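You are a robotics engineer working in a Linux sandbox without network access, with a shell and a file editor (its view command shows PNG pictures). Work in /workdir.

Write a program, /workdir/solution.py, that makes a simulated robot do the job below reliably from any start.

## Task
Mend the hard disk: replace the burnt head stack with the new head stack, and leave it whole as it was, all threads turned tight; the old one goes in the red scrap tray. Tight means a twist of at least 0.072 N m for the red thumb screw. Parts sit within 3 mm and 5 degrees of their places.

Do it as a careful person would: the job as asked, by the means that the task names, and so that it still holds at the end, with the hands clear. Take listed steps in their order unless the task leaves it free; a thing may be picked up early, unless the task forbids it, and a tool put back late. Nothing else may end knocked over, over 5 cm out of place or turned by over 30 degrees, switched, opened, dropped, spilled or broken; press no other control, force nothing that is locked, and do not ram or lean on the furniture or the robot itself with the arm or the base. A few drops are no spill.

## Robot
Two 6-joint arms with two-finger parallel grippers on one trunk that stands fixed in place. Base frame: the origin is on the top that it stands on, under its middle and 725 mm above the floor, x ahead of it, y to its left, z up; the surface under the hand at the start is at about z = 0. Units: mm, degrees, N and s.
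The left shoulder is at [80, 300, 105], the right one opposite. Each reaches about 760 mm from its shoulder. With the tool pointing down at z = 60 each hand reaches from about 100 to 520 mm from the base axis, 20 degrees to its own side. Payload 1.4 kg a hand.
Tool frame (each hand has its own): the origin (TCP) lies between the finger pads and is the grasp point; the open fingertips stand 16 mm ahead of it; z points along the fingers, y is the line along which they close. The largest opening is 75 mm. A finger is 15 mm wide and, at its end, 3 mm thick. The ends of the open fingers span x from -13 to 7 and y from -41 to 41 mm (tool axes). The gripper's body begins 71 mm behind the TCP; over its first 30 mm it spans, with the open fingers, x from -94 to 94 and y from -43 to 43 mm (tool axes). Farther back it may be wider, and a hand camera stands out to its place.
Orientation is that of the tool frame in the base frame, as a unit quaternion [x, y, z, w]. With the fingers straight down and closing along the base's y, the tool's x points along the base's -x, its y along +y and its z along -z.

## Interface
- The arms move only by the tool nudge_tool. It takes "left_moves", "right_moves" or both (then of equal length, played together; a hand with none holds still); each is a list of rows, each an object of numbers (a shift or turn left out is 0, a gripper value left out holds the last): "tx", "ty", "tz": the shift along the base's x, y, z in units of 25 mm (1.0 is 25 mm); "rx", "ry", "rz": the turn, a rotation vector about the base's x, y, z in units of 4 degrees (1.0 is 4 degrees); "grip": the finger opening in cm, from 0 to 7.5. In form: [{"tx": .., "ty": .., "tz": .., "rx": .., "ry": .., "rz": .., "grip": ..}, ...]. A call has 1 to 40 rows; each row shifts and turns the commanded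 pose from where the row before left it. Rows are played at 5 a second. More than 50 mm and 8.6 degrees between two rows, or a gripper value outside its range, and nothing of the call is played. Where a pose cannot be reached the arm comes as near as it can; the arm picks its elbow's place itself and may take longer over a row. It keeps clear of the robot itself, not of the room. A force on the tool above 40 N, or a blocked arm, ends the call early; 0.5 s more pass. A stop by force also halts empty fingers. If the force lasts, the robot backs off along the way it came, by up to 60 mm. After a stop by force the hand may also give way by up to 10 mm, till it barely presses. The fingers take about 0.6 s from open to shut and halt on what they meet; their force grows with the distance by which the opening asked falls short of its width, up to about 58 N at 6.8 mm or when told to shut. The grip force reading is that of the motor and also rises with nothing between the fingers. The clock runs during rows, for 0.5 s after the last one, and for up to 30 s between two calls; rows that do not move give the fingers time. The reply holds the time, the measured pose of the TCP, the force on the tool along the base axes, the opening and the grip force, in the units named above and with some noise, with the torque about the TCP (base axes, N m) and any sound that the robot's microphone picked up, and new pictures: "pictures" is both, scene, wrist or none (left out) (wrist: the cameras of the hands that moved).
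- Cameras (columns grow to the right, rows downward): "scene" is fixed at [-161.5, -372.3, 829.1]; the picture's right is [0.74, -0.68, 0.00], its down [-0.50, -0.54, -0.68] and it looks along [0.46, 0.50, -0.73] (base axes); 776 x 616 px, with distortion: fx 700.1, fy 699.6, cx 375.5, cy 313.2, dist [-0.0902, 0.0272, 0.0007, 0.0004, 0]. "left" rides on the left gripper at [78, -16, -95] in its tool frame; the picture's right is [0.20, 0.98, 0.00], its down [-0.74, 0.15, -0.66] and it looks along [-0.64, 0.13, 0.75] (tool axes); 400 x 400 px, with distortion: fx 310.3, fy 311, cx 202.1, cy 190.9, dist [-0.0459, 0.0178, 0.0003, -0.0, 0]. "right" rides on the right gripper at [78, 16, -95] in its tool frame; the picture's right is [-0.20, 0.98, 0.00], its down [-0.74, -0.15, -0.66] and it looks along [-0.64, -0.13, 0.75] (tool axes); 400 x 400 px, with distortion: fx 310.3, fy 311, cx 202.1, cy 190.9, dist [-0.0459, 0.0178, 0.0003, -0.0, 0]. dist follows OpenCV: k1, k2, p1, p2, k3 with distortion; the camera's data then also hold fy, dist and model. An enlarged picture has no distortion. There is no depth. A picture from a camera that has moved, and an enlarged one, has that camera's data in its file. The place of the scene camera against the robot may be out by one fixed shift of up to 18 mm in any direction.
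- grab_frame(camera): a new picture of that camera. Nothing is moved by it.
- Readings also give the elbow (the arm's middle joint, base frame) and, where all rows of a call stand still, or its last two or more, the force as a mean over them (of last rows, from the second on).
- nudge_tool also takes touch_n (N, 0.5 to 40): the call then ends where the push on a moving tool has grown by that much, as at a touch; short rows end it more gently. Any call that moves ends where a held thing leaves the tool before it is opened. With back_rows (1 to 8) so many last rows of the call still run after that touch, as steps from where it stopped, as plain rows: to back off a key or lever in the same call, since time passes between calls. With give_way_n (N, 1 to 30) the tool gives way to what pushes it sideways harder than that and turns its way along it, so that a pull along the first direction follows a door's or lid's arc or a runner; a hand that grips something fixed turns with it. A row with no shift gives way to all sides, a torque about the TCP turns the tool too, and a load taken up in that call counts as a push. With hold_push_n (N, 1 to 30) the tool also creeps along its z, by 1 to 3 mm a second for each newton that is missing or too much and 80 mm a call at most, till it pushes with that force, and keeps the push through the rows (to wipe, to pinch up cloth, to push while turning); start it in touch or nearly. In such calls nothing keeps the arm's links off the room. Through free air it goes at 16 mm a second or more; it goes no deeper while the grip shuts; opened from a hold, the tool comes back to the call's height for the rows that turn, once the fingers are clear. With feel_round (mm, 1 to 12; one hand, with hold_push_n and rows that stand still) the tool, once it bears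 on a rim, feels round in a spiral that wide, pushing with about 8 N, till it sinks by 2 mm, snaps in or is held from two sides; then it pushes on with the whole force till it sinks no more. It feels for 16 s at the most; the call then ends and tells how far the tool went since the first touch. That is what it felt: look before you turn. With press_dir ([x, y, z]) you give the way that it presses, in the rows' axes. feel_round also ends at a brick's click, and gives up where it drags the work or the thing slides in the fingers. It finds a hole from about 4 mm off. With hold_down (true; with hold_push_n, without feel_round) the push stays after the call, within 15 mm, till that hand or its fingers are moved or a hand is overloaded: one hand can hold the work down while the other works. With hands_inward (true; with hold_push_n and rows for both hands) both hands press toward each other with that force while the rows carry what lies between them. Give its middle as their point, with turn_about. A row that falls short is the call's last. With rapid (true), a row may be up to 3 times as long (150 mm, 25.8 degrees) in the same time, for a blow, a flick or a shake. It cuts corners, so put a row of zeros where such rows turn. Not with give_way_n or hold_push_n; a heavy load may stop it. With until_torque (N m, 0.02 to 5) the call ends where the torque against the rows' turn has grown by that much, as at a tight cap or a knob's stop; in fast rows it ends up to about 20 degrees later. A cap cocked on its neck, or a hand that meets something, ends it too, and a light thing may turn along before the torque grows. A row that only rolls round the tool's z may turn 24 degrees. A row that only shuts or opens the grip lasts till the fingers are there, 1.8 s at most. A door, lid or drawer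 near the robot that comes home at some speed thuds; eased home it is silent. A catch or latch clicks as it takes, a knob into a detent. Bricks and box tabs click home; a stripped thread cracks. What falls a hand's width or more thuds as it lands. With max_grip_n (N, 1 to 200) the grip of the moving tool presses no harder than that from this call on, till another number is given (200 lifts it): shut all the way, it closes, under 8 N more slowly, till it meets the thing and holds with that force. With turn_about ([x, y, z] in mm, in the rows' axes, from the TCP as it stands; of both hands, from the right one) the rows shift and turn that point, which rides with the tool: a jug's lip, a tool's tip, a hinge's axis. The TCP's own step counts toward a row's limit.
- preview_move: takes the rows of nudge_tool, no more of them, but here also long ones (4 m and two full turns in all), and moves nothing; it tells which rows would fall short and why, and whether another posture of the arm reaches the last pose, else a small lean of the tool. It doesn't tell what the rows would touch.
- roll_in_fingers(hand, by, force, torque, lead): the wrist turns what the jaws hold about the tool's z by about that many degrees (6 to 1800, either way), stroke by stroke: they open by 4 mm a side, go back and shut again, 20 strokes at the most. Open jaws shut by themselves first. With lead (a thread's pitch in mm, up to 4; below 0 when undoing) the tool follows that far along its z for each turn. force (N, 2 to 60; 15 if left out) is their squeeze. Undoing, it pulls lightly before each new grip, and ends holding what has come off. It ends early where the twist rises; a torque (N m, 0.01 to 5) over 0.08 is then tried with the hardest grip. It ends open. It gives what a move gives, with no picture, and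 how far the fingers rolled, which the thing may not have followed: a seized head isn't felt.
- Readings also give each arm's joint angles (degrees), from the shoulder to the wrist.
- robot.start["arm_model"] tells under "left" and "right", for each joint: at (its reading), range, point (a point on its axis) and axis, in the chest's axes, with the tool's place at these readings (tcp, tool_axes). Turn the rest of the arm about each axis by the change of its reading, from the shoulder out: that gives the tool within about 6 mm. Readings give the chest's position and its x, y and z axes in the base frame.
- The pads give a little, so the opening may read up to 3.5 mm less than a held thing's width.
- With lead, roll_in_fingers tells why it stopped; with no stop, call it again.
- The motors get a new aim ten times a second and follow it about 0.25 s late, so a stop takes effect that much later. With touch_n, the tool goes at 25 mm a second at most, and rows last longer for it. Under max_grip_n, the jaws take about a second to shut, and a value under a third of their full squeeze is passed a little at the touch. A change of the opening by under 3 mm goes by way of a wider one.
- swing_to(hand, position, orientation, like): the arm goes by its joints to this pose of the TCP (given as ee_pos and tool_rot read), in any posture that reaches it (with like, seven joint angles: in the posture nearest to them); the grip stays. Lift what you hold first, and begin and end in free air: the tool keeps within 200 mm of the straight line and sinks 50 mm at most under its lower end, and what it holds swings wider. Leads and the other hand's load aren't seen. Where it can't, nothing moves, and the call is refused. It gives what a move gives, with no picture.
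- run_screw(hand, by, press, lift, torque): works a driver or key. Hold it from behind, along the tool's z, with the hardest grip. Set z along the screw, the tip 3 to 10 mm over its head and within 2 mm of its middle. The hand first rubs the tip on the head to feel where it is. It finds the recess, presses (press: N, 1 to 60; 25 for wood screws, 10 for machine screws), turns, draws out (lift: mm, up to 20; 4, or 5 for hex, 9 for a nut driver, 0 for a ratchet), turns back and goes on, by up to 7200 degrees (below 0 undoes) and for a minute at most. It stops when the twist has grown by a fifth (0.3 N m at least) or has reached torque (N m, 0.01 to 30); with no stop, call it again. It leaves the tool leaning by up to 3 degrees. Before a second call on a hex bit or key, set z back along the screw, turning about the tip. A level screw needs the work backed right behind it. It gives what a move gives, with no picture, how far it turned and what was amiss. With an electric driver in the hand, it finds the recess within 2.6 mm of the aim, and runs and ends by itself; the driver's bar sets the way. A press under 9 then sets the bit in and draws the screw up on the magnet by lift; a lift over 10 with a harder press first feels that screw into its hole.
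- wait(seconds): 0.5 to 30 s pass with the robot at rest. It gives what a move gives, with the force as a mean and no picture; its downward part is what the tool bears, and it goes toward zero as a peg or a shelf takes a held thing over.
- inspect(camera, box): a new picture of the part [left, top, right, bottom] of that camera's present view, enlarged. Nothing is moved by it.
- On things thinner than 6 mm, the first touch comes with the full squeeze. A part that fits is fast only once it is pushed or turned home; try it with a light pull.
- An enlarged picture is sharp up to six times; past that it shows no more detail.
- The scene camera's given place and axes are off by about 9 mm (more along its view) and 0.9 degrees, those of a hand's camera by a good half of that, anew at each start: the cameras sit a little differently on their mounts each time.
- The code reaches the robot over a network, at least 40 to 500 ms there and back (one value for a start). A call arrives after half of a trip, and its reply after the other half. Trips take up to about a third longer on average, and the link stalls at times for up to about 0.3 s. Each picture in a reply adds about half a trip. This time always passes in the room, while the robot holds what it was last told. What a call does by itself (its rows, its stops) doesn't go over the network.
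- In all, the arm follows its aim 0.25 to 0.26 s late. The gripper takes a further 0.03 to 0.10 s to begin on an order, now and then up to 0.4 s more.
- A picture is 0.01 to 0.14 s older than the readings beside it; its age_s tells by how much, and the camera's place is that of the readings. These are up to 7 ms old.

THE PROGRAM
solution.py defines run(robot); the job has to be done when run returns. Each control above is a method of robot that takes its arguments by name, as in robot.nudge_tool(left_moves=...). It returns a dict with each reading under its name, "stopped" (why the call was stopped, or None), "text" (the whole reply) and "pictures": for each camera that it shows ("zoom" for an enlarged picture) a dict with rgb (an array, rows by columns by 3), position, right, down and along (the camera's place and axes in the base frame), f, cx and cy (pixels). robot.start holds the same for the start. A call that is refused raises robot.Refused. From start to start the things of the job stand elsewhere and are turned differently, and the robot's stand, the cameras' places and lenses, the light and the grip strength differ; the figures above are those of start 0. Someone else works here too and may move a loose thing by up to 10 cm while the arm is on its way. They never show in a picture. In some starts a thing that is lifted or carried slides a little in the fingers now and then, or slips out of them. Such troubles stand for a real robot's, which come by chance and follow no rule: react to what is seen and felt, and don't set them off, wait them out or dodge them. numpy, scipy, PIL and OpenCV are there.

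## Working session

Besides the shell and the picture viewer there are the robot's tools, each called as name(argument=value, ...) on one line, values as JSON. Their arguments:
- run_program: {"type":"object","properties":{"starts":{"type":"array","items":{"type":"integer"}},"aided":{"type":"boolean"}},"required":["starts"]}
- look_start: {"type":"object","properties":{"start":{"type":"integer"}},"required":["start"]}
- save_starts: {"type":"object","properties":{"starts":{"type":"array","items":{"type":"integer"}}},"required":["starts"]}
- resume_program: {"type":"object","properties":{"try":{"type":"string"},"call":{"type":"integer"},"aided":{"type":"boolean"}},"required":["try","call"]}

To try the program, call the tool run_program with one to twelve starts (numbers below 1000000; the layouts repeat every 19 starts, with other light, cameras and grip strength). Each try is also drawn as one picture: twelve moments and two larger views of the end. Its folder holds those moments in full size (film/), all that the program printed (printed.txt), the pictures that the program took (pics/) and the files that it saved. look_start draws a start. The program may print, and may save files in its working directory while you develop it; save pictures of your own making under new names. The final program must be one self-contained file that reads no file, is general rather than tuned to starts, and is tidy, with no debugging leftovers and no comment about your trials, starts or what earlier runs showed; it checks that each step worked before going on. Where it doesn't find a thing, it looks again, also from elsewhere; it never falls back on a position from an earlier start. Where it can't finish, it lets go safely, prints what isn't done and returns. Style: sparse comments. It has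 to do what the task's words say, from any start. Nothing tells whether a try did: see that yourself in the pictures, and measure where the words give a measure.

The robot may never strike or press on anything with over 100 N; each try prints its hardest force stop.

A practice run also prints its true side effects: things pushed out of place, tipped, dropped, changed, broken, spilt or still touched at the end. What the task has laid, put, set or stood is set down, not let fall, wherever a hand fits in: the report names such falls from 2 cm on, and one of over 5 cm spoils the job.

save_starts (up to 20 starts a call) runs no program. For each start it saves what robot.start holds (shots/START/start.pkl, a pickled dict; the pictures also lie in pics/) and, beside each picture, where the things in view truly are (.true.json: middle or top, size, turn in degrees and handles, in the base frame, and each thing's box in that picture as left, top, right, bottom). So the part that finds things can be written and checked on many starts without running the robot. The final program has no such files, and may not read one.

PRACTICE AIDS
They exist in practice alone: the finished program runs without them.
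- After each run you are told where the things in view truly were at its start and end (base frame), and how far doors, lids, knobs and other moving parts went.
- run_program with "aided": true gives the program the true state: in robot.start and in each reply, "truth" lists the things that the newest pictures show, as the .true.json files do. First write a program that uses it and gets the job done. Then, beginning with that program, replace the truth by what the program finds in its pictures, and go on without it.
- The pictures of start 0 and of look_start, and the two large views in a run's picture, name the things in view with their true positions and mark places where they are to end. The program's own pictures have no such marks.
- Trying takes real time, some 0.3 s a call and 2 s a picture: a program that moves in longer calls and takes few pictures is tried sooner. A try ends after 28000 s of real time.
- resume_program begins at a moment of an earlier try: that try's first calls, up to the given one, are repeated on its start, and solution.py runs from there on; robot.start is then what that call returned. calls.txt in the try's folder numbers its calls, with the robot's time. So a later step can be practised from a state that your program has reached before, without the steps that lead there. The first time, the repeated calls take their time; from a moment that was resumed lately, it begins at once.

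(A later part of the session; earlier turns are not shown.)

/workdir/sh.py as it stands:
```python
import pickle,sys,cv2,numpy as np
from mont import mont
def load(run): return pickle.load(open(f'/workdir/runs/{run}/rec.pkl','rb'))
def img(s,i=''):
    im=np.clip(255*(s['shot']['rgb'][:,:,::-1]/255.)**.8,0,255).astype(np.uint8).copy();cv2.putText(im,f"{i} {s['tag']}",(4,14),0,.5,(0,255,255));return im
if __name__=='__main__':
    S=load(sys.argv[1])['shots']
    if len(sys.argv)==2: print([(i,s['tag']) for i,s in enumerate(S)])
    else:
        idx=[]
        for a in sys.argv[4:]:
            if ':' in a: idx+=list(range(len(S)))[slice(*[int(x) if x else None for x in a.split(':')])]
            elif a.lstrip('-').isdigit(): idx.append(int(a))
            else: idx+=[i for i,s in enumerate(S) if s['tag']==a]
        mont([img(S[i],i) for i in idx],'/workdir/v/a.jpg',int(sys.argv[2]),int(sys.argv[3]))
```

```bash
cd /workdir && cat src/d_arm.py; cat dev.py exp/off.py
```

```text
# ---------------------------------------------------------------- arms

JOINTS = [0, 1, 3, 4, 5, 6]
SHOULDER, ROLL, FINE = 1, 5, [1, 3, 4, 5]
FRICTION = np.array([0.55, 1.3, 0.95, 0.75, 0.85, 0.8])  # degrees by which a joint trails its aim
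LAG = np.array([0, 0, 0, 0.45, 0.45, 0.45])  # rows by which the wrist trails the big joints
PACE = np.array([5, 4, 6, 8, 8, 16])  # degrees a row
TRAVEL = 84.0
STIFFNESS = np.radians([80, 80, 80, 10, 10, 10]) * 1000  # N mm per degree


class Failure(Exception):
    pass


def eased(rows):
    """Shares of a way, one a row, with a gentle start and end."""
    count = int(rows) + 1
    return np.r_[[0.4][:count - 1], np.arange(1, count), count - 0.3, count] / count


class Kinematics:
    """The arm's chain, with a Kalman filter on how the true tool pose differs from the readings."""

    OFFSET, SAG, SLACK, BASE, TIP, LOCAL = (slice(6 * i, 6 * i + 6) for i in range(6))
    LOCAL_COV = spread(0.5, 0.5, 0.5, 0.15, 0.15, 0.15)

    def __init__(self, model, chest):
        self.q0 = np.array(model["at"])[JOINTS]
        self.points = apply(chest, np.array(model["point"])[JOINTS])
        self.axes = unit(np.array(model["axis"])[JOINTS]) @ chest[:3, :3].T
        self.low, self.high = np.array(model["range"])[JOINTS].T
        self.home = chest @ pose(model["tcp"], Rotation.from_matrix(np.array(model["tool_axes"]).T).as_matrix())
        self.x = np.r_[np.zeros(6), 0, 0.2, 0, 0.8, 0.6, 0, -0.12, -0.04, 0, -0.05, -0.05, -0.05, np.zeros(18)]
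        self.cov = spread(1, 1, 1, 2, 2, 3, 0, 0.3, 0.4, 1, 1, 0, *[0.04] * 6,
                          10, 10, 4, 1, 1, 1.5, 1, 1, 1, 0.4, 0.4, 0.4, *np.sqrt(np.diag(self.LOCAL_COV)))
        self.slack = np.zeros(6)

    def read(self, q):
        """The pose as the robot reads it, and its change for a degree of each joint."""
        T, points, axes = np.eye(4), [], []
        for p, a, turn in zip(self.points, self.axes, q - self.q0):
            points.append(T[:3, :3] @ p + T[:3, 3])
            axes.append(T[:3, :3] @ a)
            R = rotm(a * turn)
            T = T @ pose(p - R @ p, R)
        T, axes = T @ self.home, np.array(axes)
        return T, np.vstack([np.radians(np.cross(axes, T[:3, 3] - points)).T, axes.T])

    def errors(self, q):
        T, J = self.read(q)
        load = -(np.degrees(J[2]) + np.cross(J[3:].T, T[:3, :3] @ [-40, 0, -110])[:, 2]) / 100
        return self.x[self.OFFSET] + self.x[self.SAG] * load + self.x[self.SLACK] * self.slack, load

    def true(self, q):
        T, J = self.read(q + self.errors(q)[0])
        return twist_pose(self.x[self.BASE]) @ T @ twist_pose(self.x[self.TIP] + self.x[self.LOCAL]), J

    def solve(self, goal, q, chain=None):
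        for _ in range(30):
            T, J = (chain or self.true)(q)
            miss = np.r_[goal[:3, 3] - T[:3, 3], rotv(goal @ inv(T))]
            step = np.linalg.lstsq(J, miss, rcond=1e-4)[0]
            q = q + step * min(1, 25 / (abs(step).max() + 1e-9))
            if abs(miss).max() < 0.1:
                return q
        return None

    def allows(self, q, margin=2.0):
        return q is not None and (q > self.low + margin).all() and (q < self.high - margin).all()

    def travel(self, dq):
        self.slack = np.clip(self.slack + np.sign(dq) * (abs(dq) - 0.03).clip(0) / 0.12, -1, 1)
        keep = np.exp(-norm(dq) / 40)
        self.x[self.LOCAL] *= keep
        self.cov[self.LOCAL] *= keep
        self.cov[:, self.LOCAL] *= keep
        self.cov[self.LOCAL, self.LOCAL] += (1 - keep ** 2) * self.LOCAL_COV

    def sensitivity(self, q):
        """The tool's twist, in its own frame, for each of the filter's numbers."""
        T, J = self.true(q)
        J = np.vstack([T[:3, :3].T @ J[:3], T[:3, :3].T @ J[3:]])
        return np.hstack([J, J * self.errors(q)[1], J * self.slack, adjoint(inv(T)), np.eye(6), np.eye(6)])

    def learn(self, q, seen, place, noise):
        """A thing known to be at `place` was seen at `seen` in the tool's frame."""
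        before = self.x.copy()
        self.cov[self.LOCAL, self.LOCAL] += 0.1 * self.LOCAL_COV
        for _ in range(3):
            H = adjoint(inv(seen)) @ self.sensitivity(q)
            miss = pose_twist(inv(self.true(q)[0] @ seen) @ place)
            gain = self.cov @ H.T @ np.linalg.inv(H @ self.cov @ H.T + noise)
            self.x = before + gain @ (miss + H @ (self.x - before))
        self.cov = self.cov - gain @ H @ self.cov
        self.cov = (self.cov + self.cov.T) / 2


class Arm:
    """Steers one arm by its joints, aiming past each joint's friction."""

    def __init__(self, robot, side):
        start = robot.start
        self.robot, self.side = robot, side
        self.kin = Kinematics(start["arm_model"][side], pose(start["chest position"], np.array(start["chest axes"]).T))
        self.q, self.aim = self.kin.q0.copy(), self.kin.q0.copy()
        self.lead = np.array([-FRICTION, FRICTION])
        self.take(start)
        self.foot = self.kin.points[0]
        self.outward = np.eye(6)[0] * np.sign(self.foot[1] * self.kin.axes[0, 2])

    @property
    def tool(self):
        return self.kin.true(self.q)[0]

    def take(self, reply, via=()):
        self.reply, self.opening = reply, reply[self.side + "_opening"]
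        q = np.array(reply[self.side + "_joint angles"])[JOINTS]
        T, J = self.kin.read(q)
        J = J[:3]
        q += J.T @ np.linalg.solve(J @ J.T + 9 * np.eye(3), reply[self.side + "_ee_pos"] - T[:3, 3])
        for step in np.diff([self.q, *via, q], axis=0):
            self.kin.travel(step)
        self.q = q

    def play(self, aims, via=(), **options):
        """Each aim is a set of joint angles, or a number for the fingers' opening."""
        rows, aim, last = [], self.aim, self.kin.read(self.aim)[0]
        for item in aims:
            if np.ndim(item) == 0:
                rows.append({"grip": float(item) / 10})
                continue
            aim, T = item, self.kin.read(item)[0]
            step = np.r_[(T[:3, 3] - last[:3, 3]) / 25, rotv(T @ inv(last)) / 4]
            if norm(step[:3]) > 1.95 or norm(step[3:]) > 2.1:
                options["rapid"] = True
            rows.append(dict(zip(("tx", "ty", "tz", "rx", "ry", "rz"), step.round(6).tolist())))
            last = T
        try:
            self.take(self.robot.nudge_tool(**{self.side + "_moves": rows}, **options), via)
        except self.robot.Refused as refusal:
            raise Failure(f"a move was refused: {refusal}")
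        self.aim = aim
        if self.reply["stopped"] or "out of reach" in self.reply["text"]:
            reason, self.aim = self.reply["stopped"] or "the arm fell short", self.q
            self.restate_aim()
            raise Failure(reason)

    def restate_aim(self):
        """Rows are relative and may be cut short, so this gives the robot the aim as a whole pose."""
        T = self.kin.read(self.aim)[0]
        try:
            self.take(self.robot.swing_to(hand=self.side, position=T[:3, 3].tolist(), like=np.insert(self.aim, 2, 0).tolist(),
                                          orientation=Rotation.from_matrix(T[:3, :3]).as_quat().tolist()))
        except self.robot.Refused as refusal:
            print(f"The {self.side} arm could not be given its pose anew: {refusal}")

    def leads(self, q):
        lead = self.lead.copy()
        lead[:, SHOULDER] *= norm((self.kin.read(q)[0][:3, 3] - self.foot)[:2]) / 320
        return lead

    def leading(self, path, q, lean):
        """Aims that pull the joints along a path, and the pull that is left at its end."""
        aims = []
        for step, to in zip(np.diff([q, *path], axis=0), path):
            lean = np.where(abs(step) > 0.02, np.where(step > 0, *self.leads(to)[::-1]), lean)
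            aims.append(to + lean + LAG * step)
        return aims, lean

    def follow(self, path, adapt=0.25):
        """Runs through joint angles, one set a row, and leaves each joint at rest within its friction."""
        start, end = self.q, path[-1]
        aims, lean = self.leading(path, start, self.aim - start)
        aims += [end + lean] * 2 + [end + self.leads(end).mean(0)]
        for i in range(0, len(aims), 40):
            self.play(aims[i:i + 40], path[:-2][i:i + 38])
        moved = np.flatnonzero(abs(end - [start, *path][-3:][0]) > 0.02)
        way = (lean[moved] > 0).astype(int)
        self.lead[way, moved] += adapt * (end - self.q)[moved].clip(-0.4, 0.4)
        self.lead = np.sign(self.lead) * abs(self.lead).clip(0.35 * FRICTION, 1.8 * FRICTION)

    def trace(self, poses, q=None):
        path = [self.q if q is None else q]
        for T in poses:
            path.append(self.kin.solve(T, path[-1]))
            if not self.kin.allows(path[-1], 0):
                raise Failure("a pose is out of reach")
        return path[1:]

    def line(self, goal, speed=12.0):
        start = self.tool
        shift, spin = goal[:3, 3] - start[:3, 3], rotv(goal @ inv(start))
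        shares = eased(max(norm(shift) / speed, norm(spin) / 12))
        return self.trace([pose(start[:3, 3] + s * shift, rotm(s * spin) @ start[:3, :3]) for s in shares])

    def move(self, goal, speed=12.0, adapt=0.25):
        self.follow(self.line(goal, speed), adapt)

    def near_trunk(self, q):
        T = self.kin.read(q)[0]
        return norm(T[:2, 3]) < 170 and TRUNK.distance(apply(T, np.vstack([HAND_RIM, finger_points(30)]))).min() < 16

    def posture(self, goal, margin=3.0):
        """The joint angles for a pose, or None."""
        turn = np.sign(self.kin.axes[[0, ROLL], 2])
        out = bearing(goal[:3, 3] - self.foot)
        roll = wrap(bearing(-goal[:3, 0]) - out)
        if abs(roll) > 140 or norm(apply(goal, [-44, 0, -240])[:2] - self.foot[:2]) > 540:
            return None
        q = self.kin.solve(goal, np.array([turn[0] * out, 20, 95, 65, 90, turn[1] * roll]))
        return q if self.kin.allows(q, margin) and not self.near_trunk(q) else None

    def reaches(self, goal, above=25):
        return all(self.posture(shifted(goal, UP * z), 7) is not None for z in (above, 0))

    def cleared(self, q, height):
        """Those joint angles, raised to that height and swung off the trunk."""
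        for _ in range(3):
            T, J = self.kin.true(q)
            q = q + np.eye(6)[SHOULDER] * max(0, height - T[2, 3]) / J[2, SHOULDER]
        while self.near_trunk(q):
            q = q + self.outward
        return q

    def travel(self, goal, height=TRAVEL):
        """Up, over by the joints no lower than that height, and down. The goal is a pose or joint angles."""
        end = goal if goal.ndim == 1 else self.posture(goal)
        if end is None:
            raise Failure("a pose is out of reach")
        stops, path = [self.q, self.cleared(self.q, height), self.cleared(end, height), end], []
        for i, (a, b) in enumerate(zip(stops, stops[1:])):
            if i == 1 or abs(b - a).max() > 0.02:
                leg = [a + s * (b - a) for s in eased((abs(b - a) / PACE).max())]
                path += [self.cleared(q, height) for q in leg] if i == 1 else leg
        self.follow(path)

    def go(self, goal, height=TRAVEL):
        """Straight if it is near, else over the top."""
        way = pose_twist(inv(self.tool) @ goal)
        if norm((goal - self.tool)[:2, 3]) < 20 and norm(way[3:]) < 25:
            self.move(goal, 8)
        else:
            self.travel(goal, height)

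    def rise(self, by, speed=4.0):
        self.move(shifted(self.tool, UP * by), speed, 0)

    def park(self):
        rest = self.kin.q0 + 70 * self.outward
        if abs(rest - self.q).max() > 5:
            self.travel(rest, 100)
            self.restate_aim()

    def fine_step(self, goal, point):
        """The turn of shoulder and wrist alone that takes a point of the tool and its heading to the goal."""
        T, J = self.kin.true(self.q)
        lever = T[:3, :3] @ point
        J = np.vstack([J[:3] + np.radians(np.cross(J[3:].T, lever)).T, J[5]])
        step = np.zeros(6)
        step[FINE] = np.linalg.solve(J[:, FINE], [*(apply(goal, point) - apply(T, point)), rotv(goal @ inv(T))[2]])
        return step, J

    def settle(self, goal, point, within, turn=2.0, height=None):
        """Trims the wrist till the shoulder alone would bring the point home; with `height`, does that too."""
        for _ in range(7):
            step, J = self.fine_step(goal, point)
            off = abs(step) * norm(J[:3], axis=0) > [0, height or np.inf, 0, within, within, np.inf]
            off[ROLL] = abs(step[ROLL]) > turn
            if not off[ROLL]:
                step[FINE[:3]] += np.linalg.solve(J[:3, FINE[:3]], J[:3, ROLL] * step[ROLL])
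                off[3:5] = abs(step[3:5]) * norm(J[:3, 3:5], axis=0) > within
            log("   settle", step * norm(J[:3], axis=0), step[ROLL])  # dev
            if not off.any():
                break
            self.follow([self.q + step * off], 0.6)

    def dip(self, by, point):
        """Lowers a point of the tool by the shoulder alone, which leaves the other joints as they were trimmed."""
        J = self.fine_step(self.tool, point)[1]
        self.follow([self.q - np.eye(6)[SHOULDER] * s * by / J[2, SHOULDER] for s in eased(max(2, abs(by) / 2))], 0)

    def strain(self, force, point):
        """How far each aim must lie past its joint for a point of the tool to bear on a thing with that force."""
        T, J = self.kin.true(self.q)
        return (np.degrees(J[:3].T) + np.cross(J[3:].T, T[:3, :3] @ point)) @ force / STIFFNESS

    def ease_to(self, aim, rows=5):
        self.play([self.aim + s * (aim - self.aim) for s in eased(rows)])

    def grip(self, width, force=None):
        self.play([width], **({} if force is None else {"max_grip_n": force}))


import pickle,traceback,time
np.set_printoptions(precision=2,suppress=True,linewidth=200)
_f=open('log.txt','w');REC=[];SHOTS=[]
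def log(*a): print(*[round(float(x),2) if isinstance(x,(float,np.floating)) else x for x in a],file=_f,flush=True)
class Rec:
    def __init__(s,r): s.r=r;s.start=r.start;s.Refused=r.Refused
    def __reduce__(s): return (int,())
    def __getattr__(s,k):
        fn=getattr(s.r,k)
        def call(**kw):
            t=time.time();out=fn(**kw);REC.append((k,kw,{**{a:b for a,b in out.items() if a!='pictures'},'real':time.time()-t}));return out
        return call
def dump(**kw): pickle.dump(dict(rec=REC,shots=SHOTS,**kw),open('rec.pkl','wb'))
def truth(rep,name): return [o for o in rep.get('truth',[]) if o['name']==name and 'centre' in o]
def run(robot):
    try: main(Rec(robot))
    except Exception: log(traceback.format_exc());print('EXC',traceback.format_exc()[-300:])
    dump(start={a:b for a,b in robot.start.items() if a!='pictures'})
def save_state(name,arms,**kw):
    pickle.dump(dict(arms=[{**{k:v for k,v in a.__dict__.items() if k not in('robot',)},'kin':a.kin.__dict__} for a in arms],**kw),open(name+'.pkl','wb'));log('CHECKPOINT',name,len(REC))
def load_state(path,robot,cls):
    D=pickle.load(open(path,'rb'));arms=[]
    for d in D['arms']:
        a=cls.__new__(cls);a.__dict__.update(d);a.kin=Kinematics.__new__(Kinematics);a.kin.__dict__.update(d['kin']);a.robot=robot;arms.append(a)
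    return arms,D
import sys,pickle,time,glob; sys.path[:0]=['exp','.']
for f in sorted(glob.glob('src/[a-d]_*.py'))+['dbg.py']: exec(compile(open(f).read(),f,'exec'))
from mont import mont
from sh import load,img
np.set_printoptions(precision=2,suppress=True,linewidth=200)
def pic_of(s):
    p=Picture(s['shot'])
    if 'mount' in s:p.blockers=[hull_planes(apply(inv(s['mount']),h),1.2) for h in hand_hulls(s['opening'])]
    return p
def back(p,T,uv,z):
    C=inv(T);d=C[:3,:3]@p.rays(uv);return C[:3,3]+d*(z-C[2,3])/d[2]
```

```bash
cd /workdir && cat exp/base.py; cat exp/e17.py; cat dbg.py sh.py mont.py; cat exp/s1.py
```

```text
CLOSED=cradle().plus(cover())
for x,y in SCREW_SEATS: CLOSED=CLOSED.plus(screw(),flat_pose(x,y,23))
def shoot(a,box=(0,0,400,400),tag=''):
    rep=a.robot.inspect(camera=a.side,box=[int(b) for b in box]);shot=rep['pictures']['zoom']
    SHOTS.append(dict(tag=tag,shot=shot,q=a.q,cam=a.camera,mount=a.mount,opening=a.opening,side=a.side,truth=rep.get('truth')))
    p=Picture(shot);p.blockers=[hull_planes(apply(inv(a.mount),h),1.2) for h in hand_hulls(a.opening)];return p
def zoom(a,P,r,tag=''):
    c=apply(inv(a.camera),P);uv=c[:2]/c[2]*310+200;h=max(33,r/c[2]*310);uv=uv.clip(h,400-h)
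    return shoot(a,[*(uv-h),*(uv+h)],tag)
def scene(robot,P,r,tag=''):
    s=Picture(robot.start['pictures']['scene']) if not hasattr(scene,'s') else scene.s
    c=apply(inv(s.given),P);uv=s.project(c);h=np.array([776/616,1])*r/c[2]*s.f
    rep=robot.inspect(camera='scene',box=[int(b) for b in (*(uv-h).clip(0),*np.minimum(uv+h,[776,616]))]);SHOTS.append(dict(tag='scene '+tag,shot=rep['pictures']['zoom'],truth=rep.get('truth')));return rep
def cal_mount(a):
    pics=[shoot(a),shoot(a,[70,30,330,290])]
    for p in pics:p.blockers=[]
    f=Fit(pics,fingers(a.opening,-LIGHT),inv(a.mount),spread(4,4,4,.2,.2,.2))
    f=Fit(pics,fingers(a.opening,ANY),f.T,spread(2,2,2,.2,.2,.2),coarse=False)
    log('mount',pose_twist(inv(a.mount)@inv(f.T)),f.share);a.mount=inv(f.T)
def look(a,shape,W,tag='',learn=True):
    p=shoot(a,tag=tag);seen=inv(a.tool)@W;H=adjoint(inv(seen))@a.kin.sensitivity(a.q);cov=H@a.kin.cov@H.T+spread(1,1,1,.3,.3,.3)
    f=Fit([p],shape,inv(a.camera)@W,cov,tries=2500);f=Fit([p],shape,f.T,spread(3,3,3,2,2,2),coarse=False)
    log('look',tag,f.share,f.count,'miss',pose_twist(inv(W)@a.camera@f.T),'tcp',(W@inv(f.T)@inv(a.mount))[:3,3]-a.tool[:3,3])
    SHOTS[-1]['T']=f.T
    if f.share>.5 and learn:a.kin.learn(a.q,a.mount@f.T,W,f.cov+spread(.1,.1,.1,.03,.03,.03))
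    return f
def toolpose(a,p,roll=0,lean=0): return pose(p,rotz(bearing(np.array(p)-a.foot)+roll)@DOWN@rotm([0,lean,0]))
def short(r,s): return (r['stopped'],r[s+'_ee_pos'],r[s+'_joint angles'],r[s+'_wrist_force'],r[s+'_ft_torque'],r[s+'_opening'],r[s+'_grasp_force'],r['clock'],[l for l in r['text'].split('\n') if not l.startswith(('left_','right_','chest','clock','truth'))])
BASE=cradle().plus(cover());SCREW=screw();HOLDER=holder();GP=np.array([0,0,10.])
def screw_z(a,W,seat,z=0,tag=''):
    f=look(a,BASE,W,tag)
    p=zoom(a,apply(W,[*seat,39+z]),18,tag);g=Fit([p],SCREW,f.T@flat_pose(*seat,23+z),spread(.3,.3,2,.01,.01,.01))
    e=pose_twist(inv(f.T@flat_pose(*seat,23))@g.T);log('screw',e[:3],g.share,'in tool',apply(a.mount@g.T,[0,0,16]),[(o['centre'],o['yaw'],o['tilt']) for o in truth(SHOTS[-1],'red thumb screw') if norm(np.array(o['centre'][:2])-apply(W,[*seat,0])[:2])<20])
    return e[2]
def setup(robot):
    c=truth(robot.start,'hard disk cover')[0]['centre'];W=flat_pose(c[0],c[1],0)
    a=Arm(robot,'left');cal_mount(a)
    for d,roll in (([-10,20,100],0),([0,10,90],70),([-30,10,90],-70)):
        a.travel(toolpose(a,apply(W,d),roll),85);look(a,CLOSED,W)
    return a,W
def on(a,P,roll,lean=0): return toolpose(a,P,roll,lean)@pose(-GP)
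def ring(a,P,r0,r1,lean,q=None):
    return a.trace([on(a,P,r0+s*(r1-r0),lean) for s in eased(abs(r1-r0)/21)],q)
def stroke(a,P,r0,r1,force,lean=0):
    p1=ring(a,P-UP,r0,r1,lean);p2=ring(a,P+UP*.5,r1,r0,lean,p1[-1])
    a1,l1=a.leading(p1,a.q,a.aim-a.q);a2,l2=a.leading(p2,p1[-1],l1)
    a.play([0]+a1+[28]+a2+[p2[-1]+l2],(p1+p2)[:-2],max_grip_n=force)
    log('stroke',apply(a.tool,GP)-P,a.aim-a.q,a.reply['clock'])
def measure(a,shape,place,cov,pics,tag=''):
    f=Fit(pics,shape,inv(a.camera)@place,cov);f=Fit(pics,shape,f.T,cov,coarse=False);SHOTS[-1].setdefault('fits',{})[tag]=f.T
    log(' measure',tag,f.share,f.count,pose_twist(inv(place)@a.camera@f.T),np.sqrt(np.diag(f.cov)));return a.camera@f.T
def unscrew(a,W,seat):
    P=apply(W,[*seat,39]);a.grip(28)
    for lean in (0,-4,-8,-12):
        ok=[r for r in range(-130,131,5) if a.kin.allows(a.posture(on(a,P+UP*5,r,lean)),4)]
        if len(ok)>46 and np.ptp(ok)==5*len(ok)-5:break
    r0,r1=ok[0],ok[-1];log('range',lean,r0,r1)
    a.travel(on(a,P+UP*20,0,lean),75);look(a,BASE,W);a.move(on(a,P+UP*3,0,lean));a.follow(ring(a,P+UP,0,r0,lean));look(a,BASE,W)
    a.settle(on(a,P,r0,lean),GP,.7,height=.6);turned=0
    while turned<2150:
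        stroke(a,P+UP*turned/720,r0,r1,25,lean);turned+=r1-r0
    z=screw_z(a,W,seat,3);P=P+UP*z
    a.settle(on(a,P,r0,lean),GP,.5,height=.6);a.grip(0,25);a.follow(ring(a,P,r0,20,lean),0)
    a.move(shifted(a.tool,UP*16),3,0);return pose([0,0,26],DOWN)
def to_holder(a,held,H,x):
    a.travel(toolpose(a,apply(H,[x,0,12+26+25])),85)
    for k,dz in enumerate((3,2,2,2,2,2,2)):
        pics=[shoot(a,tag='h'),zoom(a,apply(a.tool,[0,0,20]),22,'hz')]
        held=inv(a.tool)@measure(a,SCREW,a.tool@held,spread(1.5,.3,1.5,.3,1,.01),pics[1:],'screw')
        for p in pics:p.blockers+=[hull_planes(apply(inv(a.mount)@held,c),1) for c in SCREW.corners]
        H=measure(a,HOLDER,H,spread(4,4,1.5,.3,.3,3) if k==0 else spread(1,1,1,.3,.3,1),pics,'holder')
        mouth=apply(H,[x,0,12]);goal=shifted(a.tool,mouth-apply(a.tool,held[:3,3]))
        if k==0: a.move(shifted(goal,UP*3));continue
        a.settle(goal,held[:3,3],.25)
        step,J=a.fine_step(goal,held[:3,3]);e=np.eye(6)[1];d=step[1]-3/J[2,1]
        a.follow([a.q+e*d*s for s in eased(4)],0);rel=apply(a.tool,held[:3,3])-mouth;log('peck',k,rel)
        if rel[2]<-1.5:break
        a.move(shifted(goal,UP*2.5))
    a.move(shifted(goal,-UP*10),3,0);log('down',apply(a.tool,held[:3,3])-mouth);a.grip(26);zoom(a,mouth+UP*8,22,'in');log([(o['centre'],o['tilt']) for o in truth(SHOTS[-1],'red thumb screw')+truth(SHOTS[-1],'screw holder')])
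    a.move(shifted(a.tool,UP*20));return H
BODY=body()
def tr(*names): log([(o['name'],o['centre'],o['yaw'],o['tilt']) for n in names for o in truth(SHOTS[-1],n)])
def main(robot):
    (a,),D=load_state('/workdir/runs/012_start18/seen.pkl',robot,Arm);W=D['W'];robot.start=pickle.load(open('/workdir/shots/18/start.pkl','rb'));scene.s=Picture(robot.start['pictures']['scene'])
    b=Arm(robot,'right');cal_mount(b)
    PIV=W@flat_pose(-40,-8,0,69)
    def grasp(x,tipz): return PIV@pose([x,0,tipz+TIP],rotz(180)@DOWN)
    def views(P,tag,r,rolls=(-100,-50,10,90),h=50,learn=False):
        for roll in rolls:
            a.travel(toolpose(a,P+UP*h,roll),60)
            look(a,BODY,W,tag) if learn else shoot(a,tag=tag)
            zoom(a,P,r,tag+'z')
    a.travel(toolpose(a,np.array([260,300,90])),85)
    for d,roll in (([-10,-30,100],0),([0,-20,90],-60)):
        b.travel(toolpose(b,apply(W,d),roll,-10),90);look(b,BODY,W,'right')
    b.grip(0,10)
    def offset(b,F,pt):
        T,J=b.kin.true(b.q);return (np.degrees(J[:3].T)+np.cross(J[3:].T,T[:3,2]*pt))@F/STIFFNESS
    P=pose(apply(W,[-48,-42.5,13.9+2]),rotz(-97)@rotm([0,47,0])@rotz(90)@DOWN)@pose([0,0,-TIP])
    b.travel(shifted(P,[-8,-60,45]),70);look(b,BODY,W,'right')
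    name='top magnet';T=TM=PIV@pose([-20,0,26],rotz(180)@DOWN@rotm([0,-27,0]))@pose([0,0,-12.5]);o=52
    a.grip(o);a.travel(shifted(T,UP*25),62);look(a,BODY,W);a.move(shifted(T,UP*11));look(a,BODY,W);a.settle(shifted(T,UP*5),GP,.3,1);a.move(pose([*a.tool[:2,3]*.5+T[:2,3]*.5,T[2,3]],T[:3,:3]),4);look(a,BODY,W,'at');a.settle(T,GP,.5,1,.6)
    a.grip(0,50);log(name,a.opening,pose_twist(inv(T)@a.tool));look(a,BODY,W,'grip');zoom(a,apply(a.tool,GP),30,'gripz');T0=a.tool
    b.move(shifted(P,UP*12+[0,-6,0]));look(b,BODY,W,'right');b.move(shifted(P,UP*4),5);look(b,BODY,W,'right');b.move(shifted(P,-UP*1),3,0);log('press',pose_twist(inv(P)@b.tool),b.reply['right_wrist_force'])
    aim=b.aim;d=offset(b,[0,4,-18],TIP);b.play([aim+d*s for s in eased(8)]);log('pressed',d,b.tool[:3,3]-P[:3,3],b.reply['right_wrist_force']);look(b,BODY,W,'right',False);zoom(b,apply(a.tool,GP),40,'side')
    scene(robot,a.tool[:3,3]+UP*60,220,'both');a0=a.aim;da=offset(a,[0,0,1],12.5);log(da)
    for F in (2,3.5,5,6.5,8,10,12,14,16,18):
        a.play([a0+da*F]*3);log(F,a.tool[:3,3]-T0[:3,3],short(a.reply,'left')[3:]);zoom(a,apply(a.tool,GP),40,'liftz');tr(name,'hard disk body')
        if a.tool[2,3]-T0[2,3]>4:break
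    zoom(b,apply(a.tool,GP),40,'side')
    if truth(SHOTS[-2],'hard disk body')[0]['centre'][2]>17 or a.tool[2,3]-T0[2,3]<4:return
    a.move(shifted(T0,UP*14),3,0);zoom(a,apply(a.tool,GP),40,'liftz');tr(name,'hard disk body');zoom(b,apply(a.tool,GP),40,'side')
    b.play([aim+d*(1-s) for s in eased(5)]);b.move(shifted(P,[0,-15,15]));zoom(b,apply(a.tool,GP),40,'side');b.move(shifted(P,[-8,-60,45]));b.travel(toolpose(b,np.array([330,-200,110])),90)
    save_state('lifted',[a,b],W=W,H=D['H'])
    for name,T,o,dest in (('top magnet',TM,52,[107,-85,-18]),('burnt head stack',grasp(-.5,21),19,[175,150,-11])):
        if o<30:
            a.grip(o);a.travel(shifted(T,UP*22),60);look(a,BODY,W);a.move(shifted(T,UP*10));look(a,BODY,W);a.settle(shifted(T,UP*5),GP,.3,1);a.move(pose([*a.tool[:2,3]*.5+T[:2,3]*.5,T[2,3]],T[:3,:3]),4);look(a,BODY,W,'at');a.settle(T,GP,.5,1,.6)
            a.grip(0,35);log(name,a.opening,pose_twist(inv(T)@a.tool));look(a,BODY,W,'grip');zoom(a,apply(a.tool,GP),30,'gripz');T0=a.tool
            for dz in (3,8,18):
                a.move(shifted(T0,UP*dz),3,0);log(dz,a.tool[:3,3]-T0[:3,3],a.reply['left_wrist_force']);look(a,BODY,W,'lift',False);zoom(a,apply(a.tool,GP),40,'liftz');tr(name,'hard disk body')
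            if truth(SHOTS[-1],'hard disk body')[0]['centre'][2]>18:return
        G=shifted(T,dest);a.travel(shifted(G,UP*25),75);shoot(a,tag='carry');zoom(a,apply(a.tool,GP),40,'carryz');tr(name)
        a.move(shifted(G,-UP*3),5,0);log('down',a.tool[:3,3]-G[:3,3]);a.grip(o+8);a.move(shifted(a.tool,UP*30));a.grip(75)
        views(apply(G,GP),name,45,(-100,-10,90));tr(name)
        if name=='top magnet':views(apply(PIV,[-10,0,20]),'nomag',40,(-100,0,100),40,True);save_state('nomag',[a,b],W=W,H=D['H'])
    views(apply(PIV,[-10,0,20]),'empty',35,(-105,-50,0,50,105),35,True)
    a.travel(toolpose(a,np.array([260,330,90])),85);scene(robot,apply(W,[-40,0,15]),55,'empty');scene(robot,np.array([320,-10,5]),40,'magnet')
    a.grip(60);save_state('empty',[a,b],W=W,H=D['H'])
import cv2,numpy as np
def overlay(fit,pics,scale=2,T=None,text=''):
    out=[]
    for pic in pics:
        im=np.clip(255*(pic.rgb[:,:,::-1]/255.)**.75,0,255).astype(np.uint8)
        im=cv2.resize(im,None,fx=scale,fy=scale,interpolation=cv2.INTER_CUBIC)
        keep,uv,n,kind,_=fit.shape.edges(pic,fit.T if T is None else T)
        if len(keep):
            off,sc=find_edges(pic,uv,n,kind,3)
            for p,o,s in zip(uv,off,sc):
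                q=tuple(int(round(a)) for a in ((p+.5)*scale-.5)*16)
                cv2.circle(im,q,14,(0,255,255) if s>.2 and abs(o)<1.5 else (255,0,255),-1,cv2.LINE_AA,4)
        cv2.putText(im,f'{text} {fit.share:.2f} {fit.count}',(4,im.shape[0]-8),0,.5,(255,255,255),1)
        out.append(im)
    return out
def bundle(build,G,views,free=None,iters=4,intr=False,sig=1.0):
    """views: dicts with pics, T, optional group/arg. Refines G in place."""
    free=free or list(G);groups=sorted({v.get('group',0) for v in views});n=len(free);N=n+3*len(groups)
    tot=np.zeros((len(groups),3))
    for it in range(iters):
        cache={}
        H=np.diag(np.r_[np.full(n,1/sig**2),np.full(N-n,.01 if intr else 1e9)]);b=np.zeros(N);rs=[]
        for v in views:
            key=v.get('arg',())
            if key not in cache:
                sh=build(G,*key);dX=[]
                for k in free:
                    for e in (1e-4,-1e-4):
                        o=build({**G,k:G[k]+e},*key)
                        if o.rows.shape==sh.rows.shape:break
                    dX.append((o.rows[:,:3]-sh.rows[:,:3])/e)
                cache[key]=sh,np.stack(dX,-1)
            sh,dX=cache[key]
            f=Fit(v['pics'],sh,v['T'],v.get('cov',spread(3,3,3,2,2,2)),coarse=False);v['fit']=f
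            if not v.get('fixed'): v['T']=f.T
            A=np.zeros((6+N,6+N));c=np.zeros(6+N)
            for pic in v['pics']:
                keep,uv,nr,kind,flow=sh.edges(pic,f.T)
                if not len(keep):continue
                off,sc=find_edges(pic,uv,nr,kind,4);J=np.zeros((len(keep),6+N));J[:,:6]=np.einsum('ni,nij->nj',nr,flow)
                J[:,6:6+n]=np.einsum('ni,nik->nk',J[:,:3],dX[keep]);g=6+n+3*groups.index(v.get('group',0))
                J[:,g]=(nr*(uv-pic.centre)).sum(1)/100;J[:,g+1:g+3]=nr*pic.f/310
                w=np.where(sc>.2,sc,0)/(1+(off/(2.5 if it<iters-2 else 1.))**2)**2;A+=(J.T*w)@J;c+=(J.T*w)@off;rs+=list(off[sc>.2])
            K=A[6:,:6]@np.linalg.inv(A[:6,:6]+np.linalg.inv(v.get('cov',spread(3,3,3,2,2,2))));H+=A[6:,6:]-K@A[:6,6:];b+=c[6:]-K@c[:6]
        x=np.linalg.solve(H,b)
        for k,d in zip(free,x):G[k]=G[k]+d
        tot+=x[n:].reshape(-1,3)
        for v in views:
            d=x[n:].reshape(-1,3)[groups.index(v.get('group',0))]
            for pic in v['pics']: pic.centre=pic.centre+d[1:]*pic.f/310;pic.f*=1+d[0]/100
    print('median px',np.median(np.abs(rs)).round(3));s=np.sqrt(np.diag(np.linalg.inv(H)))
    print(', '.join(f'{k}={G[k]:.2f}'+(f'(±{e:.1f})' if e>.15 else '') for k,e in zip(free,s)))
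    if intr:print(tot,s[n:])
import pickle,sys,cv2,numpy as np
from mont import mont
def load(run): return pickle.load(open(f'/workdir/runs/{run}/rec.pkl','rb'))
def img(s,i=''):
    im=np.clip(255*(s['shot']['rgb'][:,:,::-1]/255.)**.8,0,255).astype(np.uint8).copy();cv2.putText(im,f"{i} {s['tag']}",(4,14),0,.5,(0,255,255));return im
if __name__=='__main__':
    S=load(sys.argv[1])['shots']
    if len(sys.argv)==2: print([(i,s['tag']) for i,s in enumerate(S)])
    else:
        idx=[]
        for a in sys.argv[4:]:
            if ':' in a: idx+=list(range(len(S)))[slice(*[int(x) if x else None for x in a.split(':')])]
            elif a.lstrip('-').isdigit(): idx.append(int(a))
            else: idx+=[i for i,s in enumerate(S) if s['tag']==a]
        mont([img(S[i],i) for i in idx],'/workdir/v/a.jpg',int(sys.argv[2]),int(sys.argv[3]))
import sys,cv2,numpy as np,os
def mont(files,out,cols=4,h=400):
    ims=[]
    for f in files:
        im=cv2.imread(f) if isinstance(f,str) else f
        im=cv2.resize(im,(int(im.shape[1]*h/im.shape[0]),h),interpolation=cv2.INTER_AREA if im.shape[0]>h else cv2.INTER_CUBIC)
        if isinstance(f,str): cv2.putText(im,os.path.basename(f)[:-4],(4,14),0,0.45,(0,255,255),1)
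        ims.append(im)
    w=max(i.shape[1] for i in ims)
    ims=[np.pad(i,((0,2),(0,w-i.shape[1]+2),(0,0))) for i in ims]
    cols=min(cols,len(ims))
    while len(ims)%cols: ims.append(ims[0]*0)
    cv2.imwrite(out,np.vstack([np.hstack(ims[i:i+cols]) for i in range(0,len(ims),cols)]))
if __name__=='__main__':
    mont(sys.argv[3:],'/workdir/v/a.jpg',int(sys.argv[1]),int(sys.argv[2]))
exec(open('exp/off.py').read())
import json
SH={'hard disk cover':cradle().plus(cover(),COVER_SEAT),'screw holder':holder(),'red scrap tray':tray(),'new head stack':stack(-GREEN,-BLUE)}
for n in range(0,19):
    p=Picture(pickle.load(open(f'shots/{n}/start.pkl','rb'))['pictures']['scene']);tr=json.load(open(glob.glob(f'shots/{n}/pics/*scene*.true.json')[0]))['things'];out=[]
    for k,sh in SH.items():
        o=[o for o in tr if o['name']==k and 'centre' in o]
        if not o:continue
        c=np.array(o[0]['centre']);t=time.time();F=sweep(p,p.given,sh,c+[50,-60,0],120)
        out.append(f"{k[-5:]} {F[0][0]:.2f}/{F[1][0]:.2f} {norm((apply(F[0][1],sh.middle)-c)[:2]):.0f} {wrap(yaw_of(F[0][1])-o[0]['yaw']):.0f} {time.time()-t:.1f}s |")
    print(n,*out)
```

```bash
cd /workdir && ls exp runs runs/020_start18 shots/0 shots/0/pics; cat exp/p3.py exp/p5.py; cat shots/0/pics/*scene*.true.json | head -c 6000
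```

```text
exp:
a1.py
a2.py
base.py
e10.py
e11.py
e12.py
e13.py
e14.py
e15.py
e16.py
e17.py
e9.py
fing.py
geo1.pkl
geo1.py
geo2.pkl
geo2.py
geo3.pkl
geo4.py
geo5.pkl
geo5.py
geo6.py
geo7.py
j1.py
j2.py
j3.py
kin0.py
kin1.py
off.py
p1.py
p2.py
p3.py
p4.py
p5.py
s1.py
t0.py
v1.py

runs:
002_start1
003_start0
004_start0
004_start3
004_start4
004_start6
005_start0
005_start3
006_start3
006_start6
007_start0
007_start12
007_start4
008_start1
008_start4
008_start9
009_start12
010_start12
011_start12
012_start0
012_start12
012_start16
012_start18
013_start18
014_start18
015_start18
016_start18
017_start18
018_start18
019_start0
020_start18

runs/020_start18:
calls.txt
empty.pkl
film
film.png
lifted.pkl
log.txt
nomag.pkl
pics
printed.txt
rec.pkl
solution.py

shots/0:
pics
start.pkl

shots/0/pics:
000_left.json
000_left.png
000_left.true.json
000_right.json
000_right.png
000_right.true.json
000_scene.json
000_scene.png
000_scene.true.json
exec(open('exp/off.py').read())
D=load(sys.argv[1])
for k,kw,r in D['rec'][-int(sys.argv[2]):]:
    print(k,{a:(len(b) if isinstance(b,list) else b) for a,b in kw.items()},r.get('left_joint angles'),r.get('left_ee_pos'),r.get('stopped'),[l[:300] for l in r['text'].split('\n') if not l.startswith(('left_','right_','chest','clock','truth'))])
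exec(open('exp/off.py').read())
D=load(sys.argv[1])
for i,(k,kw,r) in list(enumerate(D['rec']))[int(sys.argv[2]):int(sys.argv[3])]:
    if 'left_ee_pos' not in r: continue
    m=[(s[0],np.round([sum(x.get(c,0) for x in kw[s+'_moves'])*(25 if c[0]=='t' else 4) for c in ('tx','ty','tz','rx','ry','rz')],1)) for s in('left','right') if s+'_moves' in kw]
    print(i,*(m[0] if m else [k]),*[r[s+c] for s in sys.argv[4:] for c in('_ee_pos','_wrist_force')],r['stopped'] or '')
{"time_s": 0.0, "things": [{"name": "new head stack", "centre": [102.0, 44.0, 7.0], "size": [78.0, 39.0, 13.0], "yaw": 82.0, "tilt": 0, "foot_top_z": [0.0, 13.0], "box": [294, 428, 313, 483]}, {"name": "hard disk cover", "centre": [260.0, 0.0, 32.0], "size": [102.0, 147.0, 35.0], "yaw": -90.0, "tilt": 0, "foot_top_z": [14.0, 49.0], "box": [354, 350, 483, 458]}, {"name": "red thumb screw", "centre": [194.0, 44.0, 34.0], "size": [15.0, 15.0, 22.0], "yaw": -90.0, "tilt": 0, "foot_top_z": [23.0, 45.0], "box": [356, 392, 368, 406]}, {"name": "red thumb screw", "centre": [326.0, 43.0, 34.0], "size": [15.0, 15.0, 22.0], "yaw": -90.0, "tilt": 0, "foot_top_z": [23.0, 45.0], "box": [426, 342, 436, 354]}, {"name": "red thumb screw", "centre": [194.0, -43.0, 34.0], "size": [15.0, 15.0, 22.0], "yaw": -90.0, "tilt": 0, "foot_top_z": [23.0, 45.0], "box": [402, 434, 413, 447]}, {"name": "red thumb screw", "centre": [326.0, -44.0, 34.0], "size": [15.0, 15.0, 22.0], "yaw": -90.0, "tilt": 0, "foot_top_z": [23.0, 45.0], "box": [471, 378, 482, 391]}, {"name": "red scrap tray", "top": [395.0, 160.0, 4.0], "size": [120.0, 90.0], "yaw": -90.0}, {"name": "slim laptop drive", "centre": [415.0, -350.0, 23.0], "size": [70.0, 100.0, 10.0], "yaw": -90.0, "tilt": 0, "foot_top_z": [18.0, 28.0], "box": [658, 465, 748, 547]}, {"name": "red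 scrap tray", "centre": [395.0, 160.0, 12.0], "size": [130.0, 100.0, 24.0], "yaw": -90.0, "tilt": 0, "foot_top_z": [0.0, 24.0], "box": [358, 253, 459, 337]}, {"name": "yellow shock pad", "centre": [410.0, -445.0, 3.0], "size": [30.0, 50.0, 6.0], "yaw": -96.0, "tilt": 0, "foot_top_z": [0.0, 6.0], "box": [741, 540, 781, 584]}, {"name": "orange sealing frame", "centre": [252.0, -355.0, 7.0], "size": [108.0, 152.0, 13.0], "yaw": -88.0, "tilt": 0, "foot_top_z": [0.0, 13.0], "box": [567, 526, 704, 639]}, {"name": "screw holder", "centre": [290.0, 165.0, 6.0], "size": [128.0, 26.0, 12.0], "yaw": -90.0, "tilt": 0, "foot_top_z": [0.0, 12.0], "box": [323, 298, 390, 358]}, {"name": "head stack stand", "centre": [208.0, 165.0, 12.0], "size": [140.0, 50.0, 23.0], "yaw": -90.0, "tilt": 0, "foot_top_z": [0.0, 23.0], "box": [272, 321, 357, 396]}, {"name": "rugged case shell", "centre": [260.0, -520.0, 23.0], "size": [108.0, 152.0, 36.0], "yaw": -90.0, "tilt": 0, "foot_top_z": [5.0, 42.0], "box": [738, 613, 779, 634]}, {"name": "portable drive leaflet", "centre": [584.0, -520.0, 133.0], "size": [420.0, 193.0, 265.0], "yaw": -90.0, "tilt": 0, "foot_top_z": [0.0, 265.0], "box": [715, 349, 784, 514]}, {"name": "hard disk leaflet", "centre": [573.0, -45.0, 133.0], "size": [420.0, 193.0, 265.0], "yaw": -89.0, "tilt": 0, "foot_top_z": [0.0, 265.0], "box": [439, 97, 783, 417]}]}
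```

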